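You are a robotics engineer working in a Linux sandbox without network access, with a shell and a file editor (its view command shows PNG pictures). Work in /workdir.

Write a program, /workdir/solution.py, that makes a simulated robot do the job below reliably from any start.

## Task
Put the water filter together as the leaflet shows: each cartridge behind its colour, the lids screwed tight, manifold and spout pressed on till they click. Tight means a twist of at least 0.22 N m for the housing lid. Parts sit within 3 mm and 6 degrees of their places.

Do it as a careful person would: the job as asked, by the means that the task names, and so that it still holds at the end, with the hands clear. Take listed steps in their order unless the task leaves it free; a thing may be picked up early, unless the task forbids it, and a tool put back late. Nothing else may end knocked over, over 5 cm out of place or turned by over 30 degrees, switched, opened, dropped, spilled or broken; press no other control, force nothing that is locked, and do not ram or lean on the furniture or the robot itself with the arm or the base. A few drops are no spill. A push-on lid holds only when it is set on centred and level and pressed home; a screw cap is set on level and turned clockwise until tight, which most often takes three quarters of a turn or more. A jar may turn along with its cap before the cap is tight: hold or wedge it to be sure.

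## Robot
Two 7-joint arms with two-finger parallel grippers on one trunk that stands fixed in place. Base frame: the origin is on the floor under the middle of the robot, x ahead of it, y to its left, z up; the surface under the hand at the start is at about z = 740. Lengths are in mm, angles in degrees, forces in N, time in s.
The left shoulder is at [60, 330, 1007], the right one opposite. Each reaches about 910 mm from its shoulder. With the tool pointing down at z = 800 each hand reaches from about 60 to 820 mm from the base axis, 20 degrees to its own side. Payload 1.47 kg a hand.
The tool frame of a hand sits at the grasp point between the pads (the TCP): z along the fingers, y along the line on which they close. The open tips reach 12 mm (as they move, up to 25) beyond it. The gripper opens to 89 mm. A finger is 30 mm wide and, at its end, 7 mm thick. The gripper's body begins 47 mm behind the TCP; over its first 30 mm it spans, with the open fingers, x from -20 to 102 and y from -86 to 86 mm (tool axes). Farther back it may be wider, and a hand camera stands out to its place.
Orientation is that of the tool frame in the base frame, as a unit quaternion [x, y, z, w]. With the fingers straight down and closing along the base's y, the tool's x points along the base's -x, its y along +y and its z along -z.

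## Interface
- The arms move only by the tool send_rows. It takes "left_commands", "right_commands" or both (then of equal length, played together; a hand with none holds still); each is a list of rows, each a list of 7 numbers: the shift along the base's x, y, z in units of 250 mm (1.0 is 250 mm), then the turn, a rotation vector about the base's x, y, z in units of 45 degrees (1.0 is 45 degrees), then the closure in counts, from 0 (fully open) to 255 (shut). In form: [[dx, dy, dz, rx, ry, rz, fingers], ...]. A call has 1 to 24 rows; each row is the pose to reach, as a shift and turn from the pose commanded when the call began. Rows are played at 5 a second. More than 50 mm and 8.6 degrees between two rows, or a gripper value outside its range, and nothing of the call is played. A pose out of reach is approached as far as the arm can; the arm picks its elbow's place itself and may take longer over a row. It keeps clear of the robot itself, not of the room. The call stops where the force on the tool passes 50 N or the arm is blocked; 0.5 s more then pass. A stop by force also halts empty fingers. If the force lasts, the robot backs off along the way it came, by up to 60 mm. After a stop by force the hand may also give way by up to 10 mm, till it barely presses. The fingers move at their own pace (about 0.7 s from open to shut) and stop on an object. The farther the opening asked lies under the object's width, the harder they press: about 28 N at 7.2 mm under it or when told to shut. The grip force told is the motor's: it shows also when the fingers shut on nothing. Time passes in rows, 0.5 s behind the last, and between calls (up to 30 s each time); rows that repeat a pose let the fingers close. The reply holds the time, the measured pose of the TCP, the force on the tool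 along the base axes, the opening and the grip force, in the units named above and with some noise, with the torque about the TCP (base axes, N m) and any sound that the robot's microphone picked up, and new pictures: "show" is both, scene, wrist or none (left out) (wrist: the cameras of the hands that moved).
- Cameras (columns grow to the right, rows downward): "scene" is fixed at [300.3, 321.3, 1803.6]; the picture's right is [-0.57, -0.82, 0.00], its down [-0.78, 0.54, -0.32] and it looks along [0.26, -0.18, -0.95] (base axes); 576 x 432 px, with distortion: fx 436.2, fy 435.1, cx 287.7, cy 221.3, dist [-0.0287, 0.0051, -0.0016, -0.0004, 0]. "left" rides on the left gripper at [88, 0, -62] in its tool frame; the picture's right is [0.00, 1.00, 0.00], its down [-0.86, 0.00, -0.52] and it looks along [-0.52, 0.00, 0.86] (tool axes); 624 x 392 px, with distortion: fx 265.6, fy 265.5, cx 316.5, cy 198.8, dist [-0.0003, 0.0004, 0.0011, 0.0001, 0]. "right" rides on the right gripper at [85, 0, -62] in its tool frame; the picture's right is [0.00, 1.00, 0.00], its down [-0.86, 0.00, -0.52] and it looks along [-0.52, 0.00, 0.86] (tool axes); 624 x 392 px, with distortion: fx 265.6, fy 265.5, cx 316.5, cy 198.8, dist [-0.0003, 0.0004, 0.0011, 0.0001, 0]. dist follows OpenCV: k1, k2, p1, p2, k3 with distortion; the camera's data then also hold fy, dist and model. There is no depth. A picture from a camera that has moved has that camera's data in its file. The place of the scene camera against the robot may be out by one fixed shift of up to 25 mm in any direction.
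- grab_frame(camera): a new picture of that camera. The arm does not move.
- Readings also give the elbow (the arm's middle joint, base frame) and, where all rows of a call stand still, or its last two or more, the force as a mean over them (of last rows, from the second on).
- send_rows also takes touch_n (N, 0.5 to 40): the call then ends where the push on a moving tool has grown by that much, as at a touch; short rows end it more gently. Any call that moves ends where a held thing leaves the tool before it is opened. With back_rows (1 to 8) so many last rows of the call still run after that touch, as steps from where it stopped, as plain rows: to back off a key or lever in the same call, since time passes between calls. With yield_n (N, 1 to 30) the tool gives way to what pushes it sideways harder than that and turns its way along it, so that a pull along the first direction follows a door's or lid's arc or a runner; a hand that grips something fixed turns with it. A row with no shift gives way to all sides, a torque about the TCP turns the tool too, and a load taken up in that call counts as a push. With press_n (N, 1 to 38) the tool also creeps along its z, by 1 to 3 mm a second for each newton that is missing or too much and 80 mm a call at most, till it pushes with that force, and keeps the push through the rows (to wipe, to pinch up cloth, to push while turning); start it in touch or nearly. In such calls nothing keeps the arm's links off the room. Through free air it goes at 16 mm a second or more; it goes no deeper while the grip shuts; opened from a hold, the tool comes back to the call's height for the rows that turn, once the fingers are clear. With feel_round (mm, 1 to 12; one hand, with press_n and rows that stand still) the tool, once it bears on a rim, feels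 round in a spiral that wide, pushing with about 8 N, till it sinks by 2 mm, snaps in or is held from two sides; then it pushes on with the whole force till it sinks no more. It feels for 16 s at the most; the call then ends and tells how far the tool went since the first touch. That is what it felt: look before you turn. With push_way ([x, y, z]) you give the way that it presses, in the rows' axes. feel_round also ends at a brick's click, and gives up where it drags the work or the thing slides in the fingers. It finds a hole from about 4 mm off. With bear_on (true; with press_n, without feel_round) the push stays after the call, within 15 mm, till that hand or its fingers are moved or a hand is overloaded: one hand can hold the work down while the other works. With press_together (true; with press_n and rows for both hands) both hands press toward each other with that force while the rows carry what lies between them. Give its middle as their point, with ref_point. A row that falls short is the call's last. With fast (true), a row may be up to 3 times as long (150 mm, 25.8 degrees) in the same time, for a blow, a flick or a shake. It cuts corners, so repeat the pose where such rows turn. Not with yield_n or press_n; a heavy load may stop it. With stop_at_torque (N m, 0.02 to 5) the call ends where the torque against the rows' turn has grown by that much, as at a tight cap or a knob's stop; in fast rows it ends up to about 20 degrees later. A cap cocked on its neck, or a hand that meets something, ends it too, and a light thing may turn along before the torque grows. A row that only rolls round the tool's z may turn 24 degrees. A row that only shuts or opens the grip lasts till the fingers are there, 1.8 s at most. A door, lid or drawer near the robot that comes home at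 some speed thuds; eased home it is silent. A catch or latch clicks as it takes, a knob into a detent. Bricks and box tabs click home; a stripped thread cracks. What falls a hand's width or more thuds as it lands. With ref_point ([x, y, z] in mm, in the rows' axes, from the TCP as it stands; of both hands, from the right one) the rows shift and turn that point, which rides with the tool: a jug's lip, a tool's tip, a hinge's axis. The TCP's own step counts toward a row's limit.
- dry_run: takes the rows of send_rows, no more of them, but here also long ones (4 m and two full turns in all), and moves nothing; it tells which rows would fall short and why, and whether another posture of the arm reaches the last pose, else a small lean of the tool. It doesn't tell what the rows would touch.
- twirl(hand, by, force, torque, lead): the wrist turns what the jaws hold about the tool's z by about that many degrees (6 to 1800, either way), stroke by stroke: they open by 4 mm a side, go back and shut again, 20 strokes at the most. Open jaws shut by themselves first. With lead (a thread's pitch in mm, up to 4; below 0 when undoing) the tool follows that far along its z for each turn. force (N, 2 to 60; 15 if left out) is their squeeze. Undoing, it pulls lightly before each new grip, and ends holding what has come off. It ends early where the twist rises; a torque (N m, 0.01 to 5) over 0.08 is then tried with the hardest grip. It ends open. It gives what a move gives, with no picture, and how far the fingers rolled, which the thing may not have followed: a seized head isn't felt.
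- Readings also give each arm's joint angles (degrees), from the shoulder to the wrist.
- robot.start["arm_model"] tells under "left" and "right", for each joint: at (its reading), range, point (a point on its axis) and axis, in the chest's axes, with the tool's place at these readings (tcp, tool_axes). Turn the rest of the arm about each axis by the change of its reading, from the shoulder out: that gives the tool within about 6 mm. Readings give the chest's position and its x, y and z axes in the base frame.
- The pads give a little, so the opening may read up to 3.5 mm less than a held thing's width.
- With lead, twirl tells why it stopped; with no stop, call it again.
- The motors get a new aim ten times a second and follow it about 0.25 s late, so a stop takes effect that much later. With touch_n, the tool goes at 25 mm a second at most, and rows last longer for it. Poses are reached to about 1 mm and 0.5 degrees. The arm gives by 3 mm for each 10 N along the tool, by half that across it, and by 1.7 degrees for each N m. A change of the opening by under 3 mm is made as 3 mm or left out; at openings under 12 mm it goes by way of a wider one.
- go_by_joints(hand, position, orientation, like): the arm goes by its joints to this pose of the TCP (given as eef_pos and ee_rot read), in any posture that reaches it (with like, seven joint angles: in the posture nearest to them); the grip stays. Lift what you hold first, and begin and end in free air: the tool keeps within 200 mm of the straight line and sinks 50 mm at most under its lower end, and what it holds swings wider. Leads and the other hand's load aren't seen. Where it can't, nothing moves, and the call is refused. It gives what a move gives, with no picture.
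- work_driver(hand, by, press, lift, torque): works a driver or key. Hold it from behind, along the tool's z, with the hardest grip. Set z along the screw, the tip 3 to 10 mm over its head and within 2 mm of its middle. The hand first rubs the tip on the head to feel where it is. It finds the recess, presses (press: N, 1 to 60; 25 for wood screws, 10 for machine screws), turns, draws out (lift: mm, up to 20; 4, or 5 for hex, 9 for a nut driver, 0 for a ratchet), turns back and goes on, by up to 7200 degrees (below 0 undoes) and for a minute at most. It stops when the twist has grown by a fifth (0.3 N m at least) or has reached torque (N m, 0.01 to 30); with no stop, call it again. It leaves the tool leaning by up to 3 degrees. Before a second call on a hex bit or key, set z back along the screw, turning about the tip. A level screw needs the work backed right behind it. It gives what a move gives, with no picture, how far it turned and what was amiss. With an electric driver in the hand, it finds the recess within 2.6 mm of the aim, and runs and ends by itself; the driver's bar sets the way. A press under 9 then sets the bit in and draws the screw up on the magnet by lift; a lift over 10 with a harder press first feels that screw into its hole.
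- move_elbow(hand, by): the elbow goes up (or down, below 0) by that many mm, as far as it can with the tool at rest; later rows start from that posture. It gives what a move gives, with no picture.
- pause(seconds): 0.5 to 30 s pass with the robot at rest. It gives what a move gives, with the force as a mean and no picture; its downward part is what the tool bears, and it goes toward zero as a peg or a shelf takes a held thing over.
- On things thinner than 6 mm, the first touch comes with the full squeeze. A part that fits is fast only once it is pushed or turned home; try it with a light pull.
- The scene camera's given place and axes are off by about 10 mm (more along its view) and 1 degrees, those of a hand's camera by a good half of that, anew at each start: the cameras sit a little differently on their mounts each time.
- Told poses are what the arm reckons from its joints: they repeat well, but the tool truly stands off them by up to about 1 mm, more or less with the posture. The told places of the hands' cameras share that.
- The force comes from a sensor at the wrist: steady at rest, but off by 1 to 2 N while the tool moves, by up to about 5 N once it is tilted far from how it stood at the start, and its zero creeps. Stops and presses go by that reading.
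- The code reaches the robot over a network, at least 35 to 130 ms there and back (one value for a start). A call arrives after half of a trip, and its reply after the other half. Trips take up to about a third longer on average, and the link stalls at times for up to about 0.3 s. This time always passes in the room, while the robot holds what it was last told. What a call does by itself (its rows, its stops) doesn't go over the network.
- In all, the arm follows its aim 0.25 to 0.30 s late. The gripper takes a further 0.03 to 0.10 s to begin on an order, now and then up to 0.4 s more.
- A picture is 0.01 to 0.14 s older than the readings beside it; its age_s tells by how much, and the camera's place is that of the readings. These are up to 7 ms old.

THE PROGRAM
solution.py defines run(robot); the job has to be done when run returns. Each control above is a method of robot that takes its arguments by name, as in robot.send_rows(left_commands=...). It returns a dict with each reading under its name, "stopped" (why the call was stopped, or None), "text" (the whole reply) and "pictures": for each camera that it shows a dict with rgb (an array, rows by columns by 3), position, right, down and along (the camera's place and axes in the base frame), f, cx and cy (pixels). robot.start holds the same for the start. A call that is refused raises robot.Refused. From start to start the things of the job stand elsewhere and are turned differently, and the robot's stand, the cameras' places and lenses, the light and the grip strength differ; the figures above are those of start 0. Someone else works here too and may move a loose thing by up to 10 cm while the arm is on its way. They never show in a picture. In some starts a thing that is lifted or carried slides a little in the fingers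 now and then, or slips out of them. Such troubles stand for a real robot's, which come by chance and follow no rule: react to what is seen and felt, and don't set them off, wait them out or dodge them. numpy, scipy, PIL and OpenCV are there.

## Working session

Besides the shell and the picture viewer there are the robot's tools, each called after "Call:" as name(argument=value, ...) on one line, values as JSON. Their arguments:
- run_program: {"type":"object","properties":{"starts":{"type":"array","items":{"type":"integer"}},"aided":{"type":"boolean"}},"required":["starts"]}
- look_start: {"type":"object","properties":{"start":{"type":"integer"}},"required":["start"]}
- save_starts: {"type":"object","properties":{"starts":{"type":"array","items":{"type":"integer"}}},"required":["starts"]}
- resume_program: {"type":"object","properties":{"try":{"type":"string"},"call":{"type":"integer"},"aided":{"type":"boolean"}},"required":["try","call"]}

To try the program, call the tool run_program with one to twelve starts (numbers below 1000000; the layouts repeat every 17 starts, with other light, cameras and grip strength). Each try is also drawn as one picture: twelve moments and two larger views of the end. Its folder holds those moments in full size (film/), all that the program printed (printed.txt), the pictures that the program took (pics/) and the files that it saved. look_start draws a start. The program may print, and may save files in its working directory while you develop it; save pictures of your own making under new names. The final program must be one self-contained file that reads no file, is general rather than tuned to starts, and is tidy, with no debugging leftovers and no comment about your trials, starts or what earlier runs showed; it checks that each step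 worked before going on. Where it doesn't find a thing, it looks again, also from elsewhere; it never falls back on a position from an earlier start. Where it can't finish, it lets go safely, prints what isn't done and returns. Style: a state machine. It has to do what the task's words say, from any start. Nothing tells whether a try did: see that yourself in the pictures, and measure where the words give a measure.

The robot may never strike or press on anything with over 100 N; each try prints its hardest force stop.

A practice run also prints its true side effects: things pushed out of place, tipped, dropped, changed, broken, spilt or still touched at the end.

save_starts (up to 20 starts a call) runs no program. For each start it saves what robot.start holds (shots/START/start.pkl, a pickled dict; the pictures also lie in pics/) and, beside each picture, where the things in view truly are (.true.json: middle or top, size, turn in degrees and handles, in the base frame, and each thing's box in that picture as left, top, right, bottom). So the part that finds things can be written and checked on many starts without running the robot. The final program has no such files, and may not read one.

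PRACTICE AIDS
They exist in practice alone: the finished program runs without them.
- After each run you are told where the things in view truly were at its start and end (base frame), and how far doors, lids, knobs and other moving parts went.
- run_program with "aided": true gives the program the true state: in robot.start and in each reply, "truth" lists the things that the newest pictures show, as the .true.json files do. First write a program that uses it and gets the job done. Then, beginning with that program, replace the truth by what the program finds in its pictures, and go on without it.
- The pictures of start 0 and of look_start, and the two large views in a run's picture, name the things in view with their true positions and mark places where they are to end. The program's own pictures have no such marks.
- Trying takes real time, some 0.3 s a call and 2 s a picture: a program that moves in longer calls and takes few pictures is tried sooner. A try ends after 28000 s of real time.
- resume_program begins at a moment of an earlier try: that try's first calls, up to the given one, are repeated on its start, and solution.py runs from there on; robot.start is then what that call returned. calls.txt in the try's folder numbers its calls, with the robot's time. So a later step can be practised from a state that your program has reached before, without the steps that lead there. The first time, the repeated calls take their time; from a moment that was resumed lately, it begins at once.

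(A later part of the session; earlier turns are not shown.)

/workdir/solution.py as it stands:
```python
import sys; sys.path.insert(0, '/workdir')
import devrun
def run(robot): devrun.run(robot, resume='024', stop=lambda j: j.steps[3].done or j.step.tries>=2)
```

```bash
cd /workdir && cat src/b_vision.py src/c_base.py src/e_plan.py
```

```text
from src.a_motion import *  # dev


def box_corners(low, high):
    return np.array(list(itertools.product(*zip(low, high))), float)


def gripper_pieces(opening):
    """The gripper as convex pieces in the tool frame: fingers and their links first."""
    half, tip = opening / 2, tip_length(opening)
    elbow = np.interp(opening, [0, 44, 88], [50, 71, 87]), -np.interp(opening, [0, 44, 88], [40, 48, 70])
    pieces = []
    for side in (1, -1):
        flip = np.array([1, side, 1])
        pieces.append(flip * box_corners([-15, half, tip - 10], [15, half + 7, tip]))
        pieces.append(flip * box_corners([-15, half, tip - 42], [15, half + 14, tip - 10]))
        pieces.append(flip * np.array([(x, *corner) for x in (-12, 12) for corner in
                                       ((half + 15, tip - 40), elbow, (50, elbow[1] - 25), (half - 2, -47),
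                                        (half, tip - 40))]))
    pieces.append(box_corners([-30, -54, -160], [32, 54, -47]))
    pieces.append(box_corners([74, -14, -100], [112, 14, -62]))
    pieces.append(box_corners([-58, -18, -120], [-30, 18, -80]))
    return pieces


# ---------------------------------------------------------------------------------------------
# Pictures
# ---------------------------------------------------------------------------------------------

def ramp(x, low, high):
    return np.clip((x - low) / (high - low), 0, 1)


class View:
    """A hand camera's picture, with the tool's pose when it was taken."""

    def __init__(self, picture, arm):
        self.arm, self.opening = arm, arm.opening
        axes = np.array([picture['right'], picture['down'], picture['along']], float).T
        self.tool = Pose(arm.pose.p, Rotation.from_matrix(axes @ CAMERA.R.T).as_matrix())
        self.rgb = cv2.GaussianBlur(np.asarray(picture['rgb'], np.float32), (0, 0), 0.6)
        self.focus = np.array([picture['f'], picture.get('fy', picture['f'])], float)
        self.middle = np.array([picture['cx'], picture['cy']], float)
        self.distortion = np.array(picture.get('dist', np.zeros(5)), float)

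    @property
    def camera(self):
        return self.tool @ self.arm.camera

    def pixels(self, points):
        """Where points given in the camera's frame show in the picture."""
        depth = np.maximum(points[..., 2], 1.0)
        x, y = np.clip(points[..., 0] / depth, -3, 3), np.clip(points[..., 1] / depth, -3, 3)
        k1, k2, p1, p2, _ = self.distortion
        r2 = x * x + y * y
        scale = 1 + r2 * (k1 + k2 * r2)
        return np.stack([x * scale + 2 * p1 * x * y + p2 * (r2 + 2 * x * x),
                         y * scale + 2 * p2 * x * y + p1 * (r2 + 2 * y * y)], -1) * self.focus + self.middle

    def project(self, points):
        return self.pixels(self.camera.inverse() @ points)

    def sample(self, image, pixels):
        flat = pixels.reshape(-1, 2).astype(np.float32)
        padded = np.resize(flat, (-(-len(flat) // 512), 512, 2))
        values = cv2.remap(image, padded, None, cv2.INTER_LINEAR)
        return values.reshape(-1, *image.shape[2:])[:len(flat)].reshape(pixels.shape[:-1] + image.shape[2:])

    def maps(self):
        """How far each pixel is of each colour, from 0 to 1."""
        rgb = cv2.GaussianBlur(self.rgb, (0, 0), 0.5) / self.arm.white + 0.02
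        light = rgb[..., 1]
        r, b = np.log(rgb[..., 0] / light), np.log(rgb[..., 2] / light)
        tint = np.hypot(r + 0.02, b - 0.03)
        red = ramp(r + b, 0.2, 0.55) * ramp(rgb[..., 0], 0.1, 0.2)
        grey = np.log(light)
        return {'red': cv2.dilate(red, np.ones((3, 3))),
                'redness': (self.rgb / self.arm.white) @ np.float32([150, -250, 100]),
                'tealness': (self.rgb / self.arm.white) @ np.float32([-150, 150, 0]),
                'orange': ramp(-b, 0.25, 0.4) * ramp(r, 0.15, 0.25),
                'blue': ramp(b, 0.12, 0.25) * ramp(-r, 0.15, 0.3),
                'bluish': cv2.dilate(ramp(b, 0.06, 0.12) * ramp(b - r, 0.15, 0.3), np.ones((3, 3))),
                'teal': ramp(-r - np.abs(b), 0.06, 0.14),
                'white': ramp(-tint, -0.14, -0.09) * ramp(light, 0.36, 0.5),
                'black': ramp(-tint, -0.25, -0.15) * ramp(-light, -0.6, -0.48),
                'hole': ramp(cv2.dilate(grey, np.ones((9, 9))) - grey, 0.25, 0.6),
                'tint': np.dstack([r, b]) * 100,
                'vivid': (self.rgb / self.arm.white) @ np.float32([[80, 300, 0], [80, -300, -300], [80, 0, 300]]),
                'rgb': self.rgb}

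    def clear(self):
        """0 where the fingers hide the room, else 1."""
        clear = np.zeros(self.rgb.shape[:2], np.float32)
        clear[3:-3, 3:-3] = 1
        for piece in gripper_pieces(self.opening)[:6]:
            hull = cv2.convexHull(self.pixels(self.arm.camera.inverse() @ piece).astype(np.int32))
            cv2.fillConvexPoly(clear, hull, 0)
            cv2.polylines(clear, [hull], True, 0, 5)
        return clear


def look(arm):
    return View(arm.robot.grab_frame(camera=arm.name)['pictures'][arm.name], arm)


def level_grid(middle, radius, step):
    """Points on a level square; rows run along y and columns along x."""
    span = np.arange(-radius, radius + step / 2, step)
    return middle + span[None, :, None] * X + span[:, None, None] * Y


# ---------------------------------------------------------------------------------------------
# Fitting outlines to edges
# ---------------------------------------------------------------------------------------------
# An outline is an array with one row for each point: its place, and the way the edge runs there.

def circle(middle, radius, count=32, facing=0.0, spread=180.0):
    angles = np.radians(facing + spread * (2 * (np.arange(count) + 0.5) / count - 1))
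    c, s = np.cos(angles), np.sin(angles)
    return np.c_[np.add(middle, radius * np.c_[c, s, 0 * c]), -s, c, 0 * c]


def line(a, b, count=8):
    return np.c_[np.linspace(a, b, count), np.tile(unit(np.subtract(b, a)), (count, 1))]


def flanks(foot, radius, height, eye, count=8):
    """The two lines along which an upright cylinder is seen to end."""
    way = eye - foot
    half = math.degrees(math.acos(min(radius / max(norm(way[:2]), 1e-6), 1.0)))
    ends = [foot + radius * heading(bearing(way) + sign * half) for sign in (1, -1)]
    return np.vstack([line(end, end + Z * height, count) for end in ends])


def find_edges(view, place, outline, reach, signal):
    """The strongest edge within `reach` pixels of each outline point.

    A signal of one channel counts only where it is higher to the left of the outline.
    """
    points = outline[:, :3]
    at = view.pixels(place @ points)
    along = view.pixels(place @ (points + 0.1 * outline[:, 3:])) - at
    along /= np.maximum(np.linalg.norm(along, axis=1, keepdims=True), 1e-9)
    across = along[:, ::-1] * [-1, 1]
    offsets = np.arange(-reach - 1, reach + 1.01, 0.5)
    spots = at[:, None] + offsets[:, None] * across[:, None]
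    profile = sum(view.sample(view.maps[signal], spots + k * along[:, None]) for k in (-1, 0, 1)) / 3
    profile = profile.reshape(len(at), len(offsets), -1)
    fall = profile[:, :-2] - profile[:, 2:]
    slope = fall[..., 0] if fall.shape[2] == 1 else np.linalg.norm(fall, axis=2)
    before, here, after = slope[:, :-2], slope[:, 1:-1], slope[:, 2:]
    offsets = offsets[2:-2]
    worth = here * ((here >= before) & (here > after)) * np.exp(-0.7 * (offsets / reach) ** 2)
    rows, best = np.arange(len(at)), worth.argmax(1)
    before, here, after = before[rows, best], here[rows, best], after[rows, best]
    offset = offsets[best] + 0.25 * (after - before) / np.maximum(2 * here - before - after, 1e-6)
    seen = view.sample(view.clear, at) > 0.5
    found = seen & (worth[rows, best] > 2.5)
    return points[found], (at + offset[:, None] * across)[found], across[found], seen.sum()


def fit(placing, spread, outline, views, reaches=(5, 3, 2, 1.5), signal='rgb'):
    """Adjusts some unknowns until an outline lies on the pictures' edges.

    placing(x, view) is the thing's pose in that view's camera, spread the doubt of each unknown
    and outline(eye) the thing's edges as seen from a point in its own frame. Gives the unknowns
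    and the share of the outline that lies on an edge.
    """
    spread = np.array(spread, float)
    free = np.eye(len(spread))[spread > 0] * spread
    y = np.zeros(len(free))

    def misses(y):
        return np.concatenate([((view.pixels(placing(y @ free, view) @ points) - at) * across).sum(1)
                               for view, (points, at, across, _) in zip(views, edges)])

    for reach in reaches:
        places = [placing(y @ free, view) for view in views]
        edges = [find_edges(view, place, outline(place.inverse().p), reach, signal)
                 for view, place in zip(views, places)]
        scale = 0.25 * reach
        for _ in range(5):
            miss = misses(y)
            slopes = np.array([misses(y + 1e-3 * e) - miss for e in np.eye(len(y))]) / 1e-3
            weighted = slopes / (1 + (miss / scale) ** 2)
            y = y - np.linalg.solve(weighted @ slopes.T + np.eye(len(y)), weighted @ miss + y)
    seen = sum(edge[3] for edge in edges)
    return y @ free, np.sum(np.abs(misses(y)) < 0.7) / max(seen, 30)


def refine(pose, spread, outline, views, **options):
    """Fits the pose of a thing at rest."""
    step, quality = fit(lambda x, view: view.camera.inverse() @ pose.nudged(x), spread, outline, views, **options)
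    return pose.nudged(step), quality
from src.b_vision import *  # dev


# ---------------------------------------------------------------------------------------------
# The base: x runs toward the riser, y away from the labels
# ---------------------------------------------------------------------------------------------

SLOTS = (-105.0, -20.0, 65.0)
AXIS_Y, RISER_X = 7.0, 125.0
LABEL_Y, LABEL_Z = -33.15, 30.4
NECK_TOP, FLANGE_TOP = 112.0, 96.0


def label_outline(eye=None):
    """The black and the orange bar."""
    parts = []
    for x in SLOTS[1:]:
        for sign in (1, -1):
            y = LABEL_Y + 4.78 * sign
            parts.append(line([x - 30, y, LABEL_Z], [x + 30, y, LABEL_Z], 10))
            parts.append(circle([x + 30.65 * sign, LABEL_Y, LABEL_Z], 4.78, 5, 90 - 90 * sign, 25))
    return np.vstack(parts)


def bare_base_outline(eye):
    parts = [label_outline()]
    for x in SLOTS:
        middle = np.array([x, AXIS_Y, NECK_TOP])
        parts += [circle(middle, 19.55, 28), circle(middle, 23.45, 14, bearing(middle - eye), 70)]
    return np.vstack(parts)


def spot_base(view, around, radius):
    """Rough poses of the base: wherever a black and an orange bar lie in line on something pale."""
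    step = 1.5
    grid = level_grid(np.array([around[0], around[1], TABLE + LABEL_Z]), radius, step)
    plan = view.sample(view.rgb, view.project(grid))
    blue = plan[..., 2]
    ground = cv2.morphologyEx(blue, cv2.MORPH_CLOSE, cv2.getStructuringElement(cv2.MORPH_ELLIPSE, (13, 13)))
    marks = cv2.morphologyEx((blue < 0.62 * ground).astype(np.uint8), cv2.MORPH_OPEN, np.ones((3, 3)))
    count, labels, stats, _ = cv2.connectedComponentsWithStats(marks)
    bars = []
    for k in range(1, count):
        if 350 < stats[k, cv2.CC_STAT_AREA] * step ** 2 < 1200:
            points = grid[labels == k]
            spreads, axes = np.linalg.eigh(np.cov(points.T))
            if 16 < math.sqrt(spreads[2]) < 25 and spreads[1] < 20:
                colour = plan[labels == k].mean(0)
                bars.append((points.mean(0), axes[:, 2], colour[0] / colour[2]))
    poses = []
    for (black, a, dull), (orange, b, bright) in itertools.permutations(bars, 2):
        way = unit(orange - black)
        if 74 < norm(orange - black) < 96 and min(abs(way @ a), abs(way @ b)) > 0.98 and bright > 1.6 * dull:
            labels = Pose((black + orange) / 2, turn(Z * bearing(way)))
            poses.append(labels @ Pose([-np.mean(SLOTS[1:]), -LABEL_Y, -LABEL_Z]))
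    return poses


def calibrate(arm, views, base):
    """Finds how the hand's camera really sits, and the base, from several views of the base."""
    edges = []
    for view in views:
        for rough in spot_base(view, base.p, 220)[:1]:
            pose, quality = refine(rough, (6, 6, 15, 0, 0, 2), label_outline, [view])
            if quality > 0.6:
                points = label_outline()[:, :3]
                edges.append((view, points, view.project(pose @ points)))
    if len(edges) < 3:
        raise Trouble('the base is not seen well enough')
    spread = np.array([20, 20, 0, 0, 0, 3, 10, 10, 10, 0.7, 0.7, 0.7])
    camera = arm.camera

    def placing(x, view):
        return (view.tool @ camera.nudged(x[6:])).inverse() @ base.nudged(x[:6])

    def misses(y):
        return np.concatenate([(view.pixels(placing(y * spread, view) @ points) - at).ravel() / 5
                               for view, points, at in edges] + [y])

    x = least_squares(misses, np.zeros(12), loss='soft_l1').x * spread
    base, camera = base.nudged(x[:6]), camera.nudged(x[6:])
    x, quality = fit(placing, spread / 2, bare_base_outline, views, (3, 2, 1.5, 1.5))
    base, arm.camera = base.nudged(x[:6]), camera.nudged(x[6:])
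    plate = base @ [(x, y, LABEL_Z) for x in range(-55, 100, 5) for y in (-25, -52)]
    arm.white = np.median(np.vstack([view.sample(view.rgb, view.project(plate)) for view in views]), 0)
    for view in views:
        del view.maps
    return base, quality
from src.d_parts import *  # dev


# ---------------------------------------------------------------------------------------------
# Keeping clear
# ---------------------------------------------------------------------------------------------
# An obstacle is an upright block with rounded corners: x, y, yaw, half length, half width, radius, top.

def block(pose, x, y, half_length, half_width, top, radius=0.0):
    return [*(pose @ [x, y, 0])[:2], bearing(pose.R[:, 0]), half_length, half_width, radius, top]


def tray_blocks(tray, rails):
    blocks = [block(tray, 0, 0, 133, 133, TRAY_FLOOR)]
    for side in (133, -133):
        blocks += [block(tray, side, 0, 2, 135, TRAY_RIM), block(tray, 0, side, 135, 2, TRAY_RIM)]
    if rails:
        blocks += [block(tray, 0, y, 114, 2.5, TRAY_FLOOR + 8) for y in (-35, -75)]
    return blocks


def base_blocks(base):
    return ([block(base, 0, -2, 146, 56, TABLE + 34), block(base, RISER_X, AXIS_Y, 0, 0, TABLE + 157, 7)]
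            + [block(base, x, AXIS_Y, 0, 0, TABLE + NECK_TOP, 30) for x in SLOTS])


def leaflet_blocks(base):
    """The room behind the base that is left to the leaflet, which leans back on its stand."""
    return [block(base, 0, front + 100, 250, 100, TABLE + top)
            for front, top in ((175, 60), (195, 130), (220, 200), (245, 270))]


def part_blocks(part, pose):
    return [[x, y, 0, 0, 0, radius, z + 1.15 * radius]
            for (x, y, z), radius in zip(pose @ part.bulk[:, :3], part.bulk[:, 3])]


def side_gaps(blocks, points):
    """The level distance of each point from each block."""
    x, y, yaw, half_length, half_width, radius, _ = np.transpose(blocks)
    dx, dy = points[:, :1] - x, points[:, 1:2] - y
    c, s = np.cos(np.radians(yaw)), np.sin(np.radians(yaw))
    return np.hypot(np.maximum(np.abs(dx * c + dy * s) - half_length, 0),
                    np.maximum(np.abs(dy * c - dx * s) - half_width, 0)) - radius


def ground(blocks, points, margin=0.0):
    """The height of whatever lies under each point."""
    return np.where(side_gaps(blocks, points) <= margin, np.array(blocks)[:, 6], TABLE).max(1)


def room(blocks, points):
    """How far the points stay beside all blocks that reach up to them."""
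    points = points[points[:, 2] < max(block[6] for block in blocks)]
    if not len(points):
        return 50.0
    if points[:, 2].min() < TABLE - 0.3:
        return 0.0
    high = np.array(blocks)[:, 6] > points[:, 2:] + 0.3
    return float(np.where(high, side_gaps(blocks, points), 50.0).min())


@functools.lru_cache
def gripper_points(opening):
    """Points all over the gripper's lower parts, in the tool frame."""
    points = []
    for k, piece in enumerate(gripper_pieces(opening)):
        for a, b in itertools.combinations(piece, 2):
            points.append(np.linspace(a, b, 2 + int(norm(a - b) / (4 if k in (0, 3) else 12))))
    points = np.unique(np.vstack(points).round(1), axis=0)
    return points[points[:, 2] > -125]


def in_range(arm, tool):
    return arm.spare_reach(tool) >= 0 and TWISTS[0] - 0.5 <= arm.twist(tool) <= TWISTS[1]
```

```bash
cd /workdir && cat src/d_parts.py devrun.py dev.py
```

```text
from src.c_base import *  # dev


# ---------------------------------------------------------------------------------------------
# The loose things
# ---------------------------------------------------------------------------------------------

TRAY_FLOOR, TRAY_RIM = TABLE + 6, TABLE + 16


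def spots(*outlines):
    return np.vstack(outlines)[:, :3]


def resting(tip, height, axis=Y):
    """A way to rest: tipped about a level axis, with the origin at a height."""
    return Pose(Z * height, turn(axis * tip))


def agreement(views, colour, points):
    """For each row of points, how far those of them that are in sight show a colour."""
    if colour.startswith('not '):
        return 1 - agreement(views, colour[4:], points)
    sight, shown = 0, 0
    for view in views:
        at = view.project(points)
        clear = view.sample(view.clear, at)
        sight, shown = sight + clear.sum(1), shown + (clear * view.sample(view.maps[colour], at)).sum(1)
    return shown / np.maximum(sight, 0.6 * points.shape[1])


class Thing:
    """What a thing looks like.

    rests: the ways in which it may lie. probes: the colours that points of it show, the first
    point being its anchor. spread: how far a fit may move it from where a search put it.
    """
    grid_step, yaw_step = 3.0, 30
    signal = 'vivid'
    spread = (4, 4, 4, 0, 0, 0)
    good_fit = 0.5

    def search(self, views, middle, radius, rests=None):
        """Poses near a place at which the colours fit this thing, the likeliest first."""
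        grid = level_grid(np.array([middle[0], middle[1], 0.0]), radius, self.grid_step).reshape(-1, 3)
        (key, anchor), *probes = self.probes
        hits = []
        for rest in rests or self.rests:
            rest = rest + (rest @ anchor[0]) * [-1, -1, 0]
            first = agreement(views, key, grid[:, None] + rest @ anchor)
            for yaw in range(0, 360, self.yaw_step):
                pose = Pose(R=turn(Z * yaw)) @ rest
                places, score = grid[first > 0.45], first[first > 0.45] ** 0.3
                for colour, points in probes:
                    if len(places):
                        score = score * agreement(views, colour, places[:, None] + pose @ points)
                        places, score = places[score > 0.35], score[score > 0.35]
                hits += [(score[k], pose + places[k]) for k in np.argsort(-score)[:100]]
        best = []
        for _, pose in sorted(hits, key=lambda hit: -hit[0])[:3000]:
            if len(best) < 8 and all(norm((pose.p - other.p)[:2]) > 15 for other in best):
                best.append(pose)
        return best

    def refine(self, pose, views, spread=None):
        return refine(pose, spread or self.spread, self.outline, views, signal=self.signal)

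    def is_genuine(self, pose, views):
        return all(agreement(views, colour, (pose @ points)[None])[0] > 0.5 for colour, points in self.probes)

    def locate(self, views, guesses):
        """The guesses that are borne out, fitted, the best first."""
        found = []
        for pose, quality in sorted((self.refine(pose, views) for pose in guesses), key=lambda fitted: -fitted[1]):
            if (quality > self.good_fit and self.is_genuine(pose, views)
                    and all(norm(pose.p - other.p) > 30 for other in found)):
                found.append(pose)
        return found


class Tray(Thing):
    rests = (resting(0, TABLE),)
    grid_step, yaw_step = 7.0, 4
    signal = 'tealness'
    spread = (5, 5, 0, 0, 0, 2)
    good_fit = 0.4

    def __init__(self):
        def square(half):
            edge = spots(line([-105, half, 10], [105, half, 10], 6))
            return np.vstack([edge @ turn(Z * angle) for angle in range(0, 360, 90)])
        self.probes = (('teal', [(-40, -40, 6)]), ('teal', square(124)), ('not teal', square(147)),
                       *(('not teal', side) for side in np.split(square(175), 4)))

    def outline(self, eye):
        parts = []
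        for angle in range(0, 360, 90):
            out, along = heading(angle), heading(angle + 90)
            middle = out * 133.5 if eye @ out > 135 else out * 135.2 + Z * 15.5
            parts.append(line(middle - 120 * along, middle + 120 * along, 16))
        return np.vstack(parts)


class Part(Thing):
    """A part of the filter: how it is gripped and where it belongs.

    bulk: balls (x, y, z, radius) that fill it. width: its width in the fingers, which come at it
    opened to `gape` and reach down to `tips_at`. lift: how far it is raised straight up. slack:
    how it may shift in the fingers. seat: its height above the table when it is set on, which it
    comes to from `entry`; home: its height when it is fast.
    """
    spins = range(0, 360, 15)
    leans = (0, 8, -8, 16, -16, 24, -24, 32, -32)
    round = True
    drop = 0
    slack = (1.5, 1, 0.4, 0, 0.4, 0)

    def skin(self):
        """Points all over it."""
        ways = np.vstack([np.eye(3), -np.eye(3), box_corners([-1] * 3, [1] * 3) / math.sqrt(3)])
        return (self.bulk[:, None, :3] + self.bulk[:, None, 3:] * ways).reshape(-1, 3)

    @property
    def height(self):
        return self.skin[:, 2].max()

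    def grips(self, pose, arm):
        """Tool poses that grip it, each with a cost."""
        pad = tip_length(self.width) - 8
        for spin, lean in itertools.product(self.spins, self.leans):
            R = turn(Z * spin) @ turn(Y * lean) @ DOWN
            angle = math.radians(abs(lean))
            middle = Z * (self.tips_at + 8 * math.cos(angle) + 15 * math.sin(angle))
            yield pose @ Pose(middle - pad * R[:, 2], R), abs(lean)

    def held_outline(self, eye):
        return self.outline(eye)

    def seated_outline(self, eye):
        return self.outline(eye)


class Cartridge(Part):
    rests = (resting(0, TABLE + 3),)
    bulk = np.array([(0, 0, z, 18.5) for z in (18.5, 40, 60, 81.5)])
    good_fit = 0.66
    width, gape, tips_at, lift = 36.4, 56, 85, 120
    entry, seat, home, drop = NECK_TOP, 30.0, 30.0, 20

    def __init__(self, colour):
        self.name, self.colour = f'{colour} cartridge', colour
        self.cap = spots(circle(Z * 100, 12, 8))
        self.probes = (('hole', [(0, 0, 100)]), ('white', self.cap), (colour, self.side(0)))

    @staticmethod
    def side(facing):
        return spots(*(circle(Z * z, 18, 3, facing, 45) for z in (25, 50, 75)))

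    def is_genuine(self, pose, views):
        """Tells the colours apart by how light the body is beside its own cap."""
        view = views[0]
        facing = bearing(pose.inverse() @ view.camera.p)
        cap, body = (np.median(view.sample(view.rgb, view.project(pose @ points)), 0) / view.arm.white
                     for points in (self.cap, self.side(facing)))
        colour = 'orange' if body[0] > 1.6 * body[2] else 'white' if body[1] > 0.7 * cap[1] else 'black'
        return colour == self.colour

    def seated_outline(self, eye):
        return np.vstack([circle(Z * 100, 18, 24, bearing(eye) + 180, 105), circle(Z * 100.7, 4.7, 12)])

    def outline(self, eye):
        return np.vstack([self.seated_outline(eye), flanks(Z * 10, 17.85, 75, eye)])

    def held_outline(self, eye):
        facing = bearing(eye)
        return np.vstack([circle(Z * 100.7, 4.7, 12), circle(Z * 100, 18, 10, facing + 180, 50),
                          circle(Z * 92.2, 18, 10, facing, 50), circle(Z * 8, 17.5, 14, facing, 50),
                          flanks(Z * 12, 17.85, 65, eye, 12)])


class Ring(Part):
    name = 'sealing ring'
    radius = 26.1
    rests = (resting(0, TABLE + 2.5), resting(0, TRAY_FLOOR + 2.5), resting(-10, TABLE + 13),
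             resting(-22, TABLE + 13), resting(-22, TABLE + 18), resting(-32, TABLE + 15))
    wall = spots(circle([0, 0, 0], radius, 24))
    probes = (('red', [(radius, 0, 0)]), ('red', wall[::2]))
    yaw_step = 15
    section = box_corners([-2.2, -2.2], [2.2, 2.2])
    signal = 'redness'
    spread = (4, 4, 4, 8, 8, 0)
    good_fit = 0.6
    bulk = np.c_[wall, np.full(len(wall), 2.5)]
    width, gape, lift = 8.6, 21, 30
    slack = (1, 1, 0.7, 8, 8, 2)
    entry, seat, home = 132.5, 132.5, FLANGE_TOP + 1.5

    def outline(self, eye, count=32, spread=180.0):
        """Both borders of its wall, whose section is square."""
        wall = circle([0, 0, 0], self.radius, count, bearing(eye), spread)
        points, along = wall[:, :3], wall[:, 3:]
        corners = self.section[:, :1] * points[:, None] / self.radius + self.section[:, 1:] * Z
        right = np.cross(along, eye - points)
        corner = corners[np.arange(count), np.einsum('ijk,ik->ij', corners, right).argmax(1)]
        return np.vstack([np.c_[points + corner, along], np.c_[points - corner, -along]])

    def seated_outline(self, eye):
        return self.outline(eye, 20, 95)

    def grips(self, pose, arm):
        """One finger inside the ring and one outside, since a grip round it only squashes it."""
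        normal, tip = pose.R[:, 2], tip_length(self.gape)
        inward = heading(arm.azimuth(pose.p) + 180)
        ups = [normal] + [unit(Z + inward * slope) for slope in (0.15, 0.3, 0.45)]
        ups += [unit(normal + Z), Z] if pose.tilt > 5 else []
        arc = np.radians(np.arange(-32, 33, 4))
        for spin, up, depth in itertools.product(self.spins, ups, (2.5, 4, 6, 8)):
            out, along = pose.R @ heading(spin), pose.R @ heading(spin + 90)
            wall = pose.p + self.radius * (np.outer(np.cos(arc), out) + np.outer(np.sin(arc), along))
            across = unit(np.cross(up, along))
            tips = pose.p + self.radius * out - depth * up
            gripped = np.mean((wall - tips) @ up > 2.3)
            twisted = abs(math.degrees(math.asin(across @ normal)))
            if gripped > 0.55 and twisted < 22:
                cost = 30 * (1 - gripped) + twisted + norm(swing(up, normal)) + 2 * abs(depth - 4)
                for y in (across, -across):
                    yield Pose(tips + tip * up, np.c_[np.cross(up, y), y, -up]), cost


class Lid(Part):
    name = 'lid'
    rests = (resting(0, TRAY_FLOOR),)
    probes = (('white', [(0, 0, 49)]), ('blue', spots(circle(Z * 38, 21, 10, 0, 110))),
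              ('blue', spots(circle(Z * 8, 27, 5, 0, 50))))
    good_fit = 0.62
    bulk = np.array([(0, 0, 26, 28)])
    width, gape, tips_at, lift = 56.1, 72, 13, 62
    entry, seat, home = NECK_TOP, 107.8, 100.0

    def outline(self, eye):
        facing = bearing(eye)
        return np.vstack([circle([0, 0, 0], 28, 14, facing, 60), circle(Z * 37, 28, 32),
                          flanks(Z * 5, 28, 27, eye, 4), flanks(Z * 43, 4.9, 6, eye, 3)])


class Manifold(Part):
    name = 'manifold'
    rests = (resting(0, TRAY_FLOOR),)
    probes = (('bluish', [(-14, 0, 28)]), ('bluish', [(-66.5, 0, 28)]), ('bluish', [(38.5, 0, 28)]),
              ('white', [(x, y, 28) for x in (-100, -46, 6, 60, 80) for y in (-6, 0, 6)]),
              ('hole', [(115, 0, 41.5)]))
    yaw_step = 2
    spread = (4, 4, 4, 0, 0, 2)
    bulk = np.array([(x, 0, 16, 14) for x in range(-115, 116, 23)] + [(115, 0, 31, 11)])
    spins, round = (0, 180), False
    width, gape, tips_at, lift = 24.1, 35, 9, 65
    entry, seat, home = 153.0, 143.0, 141.0

    def outline(self, eye):
        parts = [circle([115, 0, 41.5], 6.3, 12)]
        for side in (1, -1):
            z = 13 if side * eye[1] > 12 else 28
            parts.append(line([-110, 11.85 * side, z], [100, 11.85 * side, z], 14))
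            for x in (-57.8, -5.25, 47.3):
                parts += [line([x - 28, 1.72 * side, 28], [x - 15, 1.72 * side, 28], 3),
                          line([x - 10, 4.7 * side, 28], [x - 4, 1.9 * side, 28], 3),
                          line([x - 11.9, 3 * side, 28], [x - 11.9, 4 * side, 28], 2),
                          line([x - 30, 0.2 * side, 28], [x - 30, 0.6 * side, 28], 2)]
        return np.vstack(parts)


def spout_tube():
    """The middle line of the spout's tube, which bends toward its own x."""
    def bend(x, z, radius, facing):
        return circle([x, z, 0], radius, 5, facing, 45)[:, [0, 2, 1, 3, 5, 4]]
    return np.vstack([line([0, 0, 54], [0, 0, 70], 5), bend(20, 72, 20, 135),
                      line([23, 0, 92], [53, 0, 92], 7), bend(56, 78, 14, 45),
                      line([70, 0, 76], [70, 0, 69], 3)])


class Spout(Part):
    name = 'spout'
    tube = spout_tube()
    holder = Pose([29, 90, 6], turn(Z * 180))
    probes = ()
    spread = (2, 2, 1, 1, 1, 3)
    good_fit = 0.4
    bulk = np.vstack([np.c_[tube[::2, :3], np.full(len(tube[::2]), 5.5)], [(0, 0, 9, 9), (0, 0, 35, 10)]])
    spins, leans, round = (0, 180), (0, 8, -8, 16, -16), False
    width, gape, tips_at, lift = 9.9, 30, 46, 42
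    entry, seat, home = 183.0, 170.0, 169.0

    def outline(self, eye):
        aside = np.cross(self.tube[:, 3:], eye - self.tube[:, :3])
        aside = np.c_[5 * aside / np.linalg.norm(aside, axis=1, keepdims=True), 0 * aside]
        return np.vstack([self.tube + aside, self.tube - aside, circle(Z * 45, 9, 16)])
# dev wrapper: logs states, saves views with truth
import sys, pickle, time
sys.path.insert(0, '/workdir')
import src.f_job as J, src.b_vision as V
from src.f_job import *
np.set_printoptions(suppress=True, linewidth=200, precision=1)
LOG = open('log.txt', 'w')
def log(*a): print(*a, file=LOG, flush=True)
class Spy:
    def __init__(s, robot): s.r = robot; s.start = robot.start; s.Refused = robot.Refused; s.n = 0; s.truth = None; s.t = 0; s.quiet = 0
    def __getattr__(s, name):
        f = getattr(s.r, name)
        def g(**kw):
            r = f(**kw); s.n += 1; s.t = r.get('time', s.t)
            if name == 'grab_frame': s.truth = r.get('truth')
            if r.get('heard'): log(f'   #{s.n} heard', r['heard'])
            if r['stopped'] and 'touch_n' not in kw: log(f'   #{s.n} {name} stopped:', r['stopped'][:110], r.get('fingers rolled', ''))
            for h in ('left', 'right'):
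                j = r.get(h + '_joint angles')
                if j is not None and abs(j[2]) > 70 and s.n > s.quiet: s.quiet = s.n + 30; log(f'   #{s.n} posture', h, j)
            if 'out of reach' in r['text']: log(f'   #{s.n} short', r['text'][max(0, r['text'].find('out of reach') - 80):][:200].replace('\n', ' '))
            return r
        return g
def tru(job, p, dz=0):
    T = job.left.robot.truth
    key = {'white cartridge': 'sediment', 'black cartridge': 'carbon', 'orange cartridge': 'mineral', 'lid': 'housing lid'}.get(job.part.name, job.part.name)
    T = [t for t in T or [] if key in t['name']]
    if not T: return ''
    c = p @ {'Cartridge': [0, 0, 50], 'Ring': [0, 0, 0], 'Lid': [0, 0, 26.5], 'Manifold': [0, 0, 21], 'Spout': [33, 0, 49.3]}[type(job.part).__name__]
    t = min(T, key=lambda t: norm(c - t['centre']))
    return f"err {c - t['centre']} tilt {p.tilt:.1f}/{t['tilt']}"
def save(job, n):
    arms = {a.name: (a.camera, a.white, a.width) for a in (job.left, job.right)}
    pickle.dump(dict(arms=arms, arm=job.arm.name, parked=[a.name for a in job.parked], bases={a.name: b for a, b in job.bases.items()}, trays={a.name: b for a, b in job.trays.items()},
        loose={p.name: v for p, v in job.loose.items()}, held=job.held, chosen=job.chosen, done=[s.done for s in job.steps], step=job.steps.index(job.step) if job.step in job.steps else 0, now=job.now,
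        readings={k: v for k, v in job.left.readings.items() if k.startswith(('left_', 'right_'))}), open(f'j{n:04d}_{job.now}.pk', 'wb'))
def restore(job, f, readings=False):
    d = pickle.load(open(f, 'rb')); A = {'left': job.left, 'right': job.right}
    for n, (c, w, wd) in d['arms'].items(): A[n].camera, A[n].white, A[n].width = c, w, wd
    job.arm = A[d['arm']]; job.parked = {A[n] for n in d['parked']}; job.bases = {A[n]: b for n, b in d['bases'].items()}; job.trays = {A[n]: b for n, b in d['trays'].items()}
    for p in job.loose: job.loose[p] = d['loose'][p.name]
    job.held, job.chosen = d['held'], d['chosen']
    for s, x in zip(job.steps, d['done']): s.done = x
    job.step = job.steps[d['step']]
    if readings: job.left.readings.update(d['readings'])
    return d['now']
def run(robot, resume=None, state=None, skip=(), stop=None):
    spy = Spy(robot); job = Job(spy); k = [0]
    def look(arm):
        pic = spy.grab_frame(camera=arm.name)['pictures'][arm.name]; v = View(pic, arm); k[0] += 1
        d = dict(pic); d.update(tcp=arm.pose.p, quat=arm.read('ee_rot'), arm=arm.name, opening=arm.opening, truth=spy.truth, camera=arm.camera, white=arm.white, held=job.held, part=job.part.name, state=job.now, base=job.bases.get(arm), x=job.step.x)
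        pickle.dump(d, open(f'v{spy.n:04d}_{job.now}_{job.part.name.split()[0]}.pkl', 'wb')); return v
    J.look = look; J.print = lambda *a: log('   >', *a)
    for name in ('survey', 'find', 'sweep', 'pick', 'align', 'lay_flat', 'set_on', 'screw', 'press', 'check', 'recover', 'finish', 'stand_up', 'level_ring', 'put_back'):
        if not hasattr(job, name): continue
        def wrap_(f, name=name):
            def g():
                job.now = name; save(job, spy.n); log(f'#{spy.n} {spy.t:.0f}s {name} [{job.step}]')
                try: nxt = f()
                except Trouble as e: log('   TROUBLE', e, job.arm.name, job.arm.pose.p, job.arm.opening); raise
                a = job.arm
                if name == 'survey': log('  ', {p.name: [q.p.round().tolist() for q in v] for p, v in job.loose.items()}, [t.p for t in job.trays.values()])
                if name == 'find' and job.chosen: log('  ', a.name, job.chosen.p, tru(job, job.chosen))
                if name == 'pick': log('   tool', job.shunned[-1].p, 'lean', yaw_and_lean(job.shunned[-1].R)[1], 'twist', round(a.twist(job.shunned[-1])), 'opening', a.opening, 'held', job.held.p)
                if name == 'set_on' and job.held: log('   foot', a.pose @ job.held.p - job.step.place(job.base, job.part.seat).p)
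                if name == 'check': log('   q', round(job.quality, 2), 'off', job.chosen.p - job.step.place(job.base, job.part.home).p, tru(job, job.chosen), 'high', round(bearing(-job.chosen.R[:, 2]) - job.grip_side) % 360)
                if name == 'align' and job.held: job.grip_side = bearing(a.pose.p - a.pose @ job.held.p)
                if stop and stop(job): return None
                return nxt
            return g
        setattr(job, name, wrap_(getattr(job, name)))
    mh = job.measure_hold
    def measure_hold(view):
        h0 = job.held; r = mh(view); h = job.held
        log('   hold', h.p, 'd', h.p - h0.p, turn_vector(h.R @ h0.R.T), 'before', tru(job, view.tool @ h0), 'after', tru(job, view.tool @ h), round(r,2)); return r
    job.measure_hold = measure_hold
    job.steps = [s for i, s in enumerate(job.steps) if i not in skip]
    job.now = ''; job.grip_side = 0
    if robot.start.get('time', 0) > 1:
        import glob
        def dist(f):
            r = pickle.load(open(f, 'rb'))['readings']
            return sum(norm(np.subtract(r[k], robot.start[k])) for k in ('left_eef_pos', 'right_eef_pos', 'left_joint angles', 'right_joint angles') if k in robot.start)
        resume = min(sorted(glob.glob(f'/workdir/runs/{resume}*/j*.pk')), key=dist); log('resume', resume, dist(resume))
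        now = restore(job, resume); first = [getattr(job, state or now)]; sv = job.survey; job.survey = lambda: (first.pop() if first else sv)()
    job.run()
import pickle, glob, os, time
from src.f_job import *
DATA = {8: 'runs/019_start8', **{s: f'runs/020_start{s}' for s in (1, 3, 6, 9, 11, 12, 14)}}
def load(f, arm):
    d = pickle.load(open(f, 'rb'))
    arm.readings.update({arm.name + '_eef_pos': d['tcp'], arm.name + '_ee_rot': d['quat'], arm.name + '_opening': d.get('opening', 88.7)})
    v = View(d, arm); v.truth = d.get('truth'); v.raw = d['rgb']; v.name = f; return v
def true(v, name): return [t for t in v.truth if name in t['name']]
def draw(v, pts, sc=3, pad=15, box=None, col=(0, 255, 255), cam=False):
    uv = v.pixels(pts[:, :3]) if cam else v.project(pts[:, :3])
    lo = np.clip(uv.min(0) - pad, 0, [600, 370]).astype(int); hi = np.clip(uv.max(0) + pad, lo + 10, [624, 392]).astype(int)
    if box: lo, hi = np.array(box[:2]), np.array(box[2:])
    im = cv2.resize(np.clip(v.raw[lo[1]:hi[1], lo[0]:hi[0], ::-1] * 1.3, 0, 255).astype(np.uint8), None, fx=sc, fy=sc, interpolation=cv2.INTER_CUBIC)
    for u in uv: cv2.circle(im, tuple(int(k) for k in ((u - lo + .5) * sc - .5)), 1, col, -1)
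    return np.ascontiguousarray(im[::-1, ::-1])
def sheet(ims, cols, out='tmp/a.png'):
    H = max(i.shape[0] for i in ims); W = max(i.shape[1] for i in ims)
    ims = [cv2.copyMakeBorder(i, 0, H - i.shape[0], 0, W - i.shape[1], 0) for i in ims]
    while len(ims) % cols: ims.append(np.zeros_like(ims[0]))
    cv2.imwrite(out, np.vstack([np.hstack(ims[i:i + cols]) for i in range(0, len(ims), cols)]))
def shown(pose, outline, v):
    return pose @ outline(pose.inverse() @ v.camera.p)[:, :3]
def rect(v, O, A, B, ar, br, sc=4, grid=10):
    a = np.arange(ar[0], ar[1], 1 / sc); b = np.arange(br[1], br[0], -1 / sc)
    P = np.array(O, float) + a[None, :, None] * np.array(A, float) + b[:, None, None] * np.array(B, float)
    uv = v.project(P).astype(np.float32)
    im = np.ascontiguousarray(np.clip(cv2.remap(v.raw, uv, None, cv2.INTER_CUBIC)[:, :, ::-1] * 1.3, 0, 255).astype(np.uint8))
    for t in range(int(np.ceil(ar[0] / grid) * grid), ar[1], grid):
        x = int((t - ar[0]) * sc); cv2.putText(im, str(t), (x - 10, 10), 0, 0.35, (0, 255, 255), 1)
        for w in range(int(np.ceil(br[0] / grid) * grid), br[1], grid):
            y = int((br[1] - w) * sc); cv2.drawMarker(im, (x, y), (0, 0, 255), cv2.MARKER_CROSS, 3, 1); cv2.putText(im, str(w), (0, y + 4), 0, 0.35, (0, 255, 255), 1)
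    return im
def setup(s, h):
    cal = pickle.load(open('tmp/cal.pk', 'rb')); arm = Arm(None, h, {}); arm.camera, base = cal[s, h][:2]
    if len(cal[s, h]) > 2: arm.white = cal[s, h][2]
    return arm, base, lambda n: load(f'{DATA[s]}/{h[0]}_{n}.pkl', arm)
def tpose(t, z): return Pose([*t['centre'][:2], z], turn(Z * t['yaw']))
_T = {}
def true(v, name):
    d = os.path.dirname(v.name)
    if d not in _T: _T[d] = pickle.load(open(d + '/r_sp1.pkl', 'rb'))['truth'] if os.path.exists(d + '/r_sp1.pkl') else None
    return [t for t in _T[d] or v.truth if name in t['name']]
def dims(model, g0, gs, pose, spread, views, signal):
    g0 = np.array(g0, float); gs = np.array(gs, float); g = g0.copy(); sp = np.array(spread, float)
    for reach in (4, 2, 1.5):
        obs = []
        for v in views:
            pl = v.camera.inverse() @ pose; eye = pl.inverse().p; o = model(g, eye)
            p, at, ac, _ = find_edges(v, pl, o, reach, signal); obs.append((eye, [np.flatnonzero((o[:, :3] == q).all(1))[0] for q in p], at, ac))
        r = lambda y: np.concatenate([((v.project(pose.nudged(y[:6] * sp) @ model(g0 + y[6:] * gs, e)[i, :3]) - at) * ac).sum(1) for v, (e, i, at, ac) in zip(views, obs)] + [y * .2])
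        sol = least_squares(r, np.zeros(6 + len(g0)), loss='cauchy', f_scale=.4); pose = pose.nudged(sol.x[:6] * sp); g = g0 + sol.x[6:] * gs
    return g, pose, np.mean(abs(sol.fun) < .7)
np.set_printoptions(suppress=True, linewidth=200)
def lv(f):
    d = pickle.load(open(f, 'rb')); arm = Arm(None, d['arm'], {}); arm.camera, arm.white = d['camera'], d['white']
    v = load(f, arm); v.held, v.base, v.x, v.part = d['held'], d['base'], d['x'], d['part']; return v
def now(v, name): return [t for t in v.truth if name in t['name']]
```

```bash
cd /workdir && cat > build.py <<'E'
import glob
out = []
for f in sorted(glob.glob('src/[a-z]_*.py')):
    t = ''.join(l for l in open(f) if not l.rstrip().endswith('# dev')).strip('\n')
    out.append(t)
open('final.py', 'w').write('\n\n\n'.join(out) + '\n')
E
cat > stub.sh <<'E'
#!/bin/sh
printf "import sys; sys.path.insert(0,'/workdir'); import devrun\ndef run(robot): devrun.run(robot$1)\n" > /workdir/solution.py
E
chmod +x stub.sh; ./stub.sh; cat solution.py; python build.py; wc final.py; df -h /workdir | tail -1; du -sh runs
```

```text
import sys; sys.path.insert(0,'/workdir'); import devrun
def run(robot): devrun.run(robot)
 1475  7778 64315 final.py
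/dev/vda        252G  2.8G   79G   4% /
1.4G	runs
```

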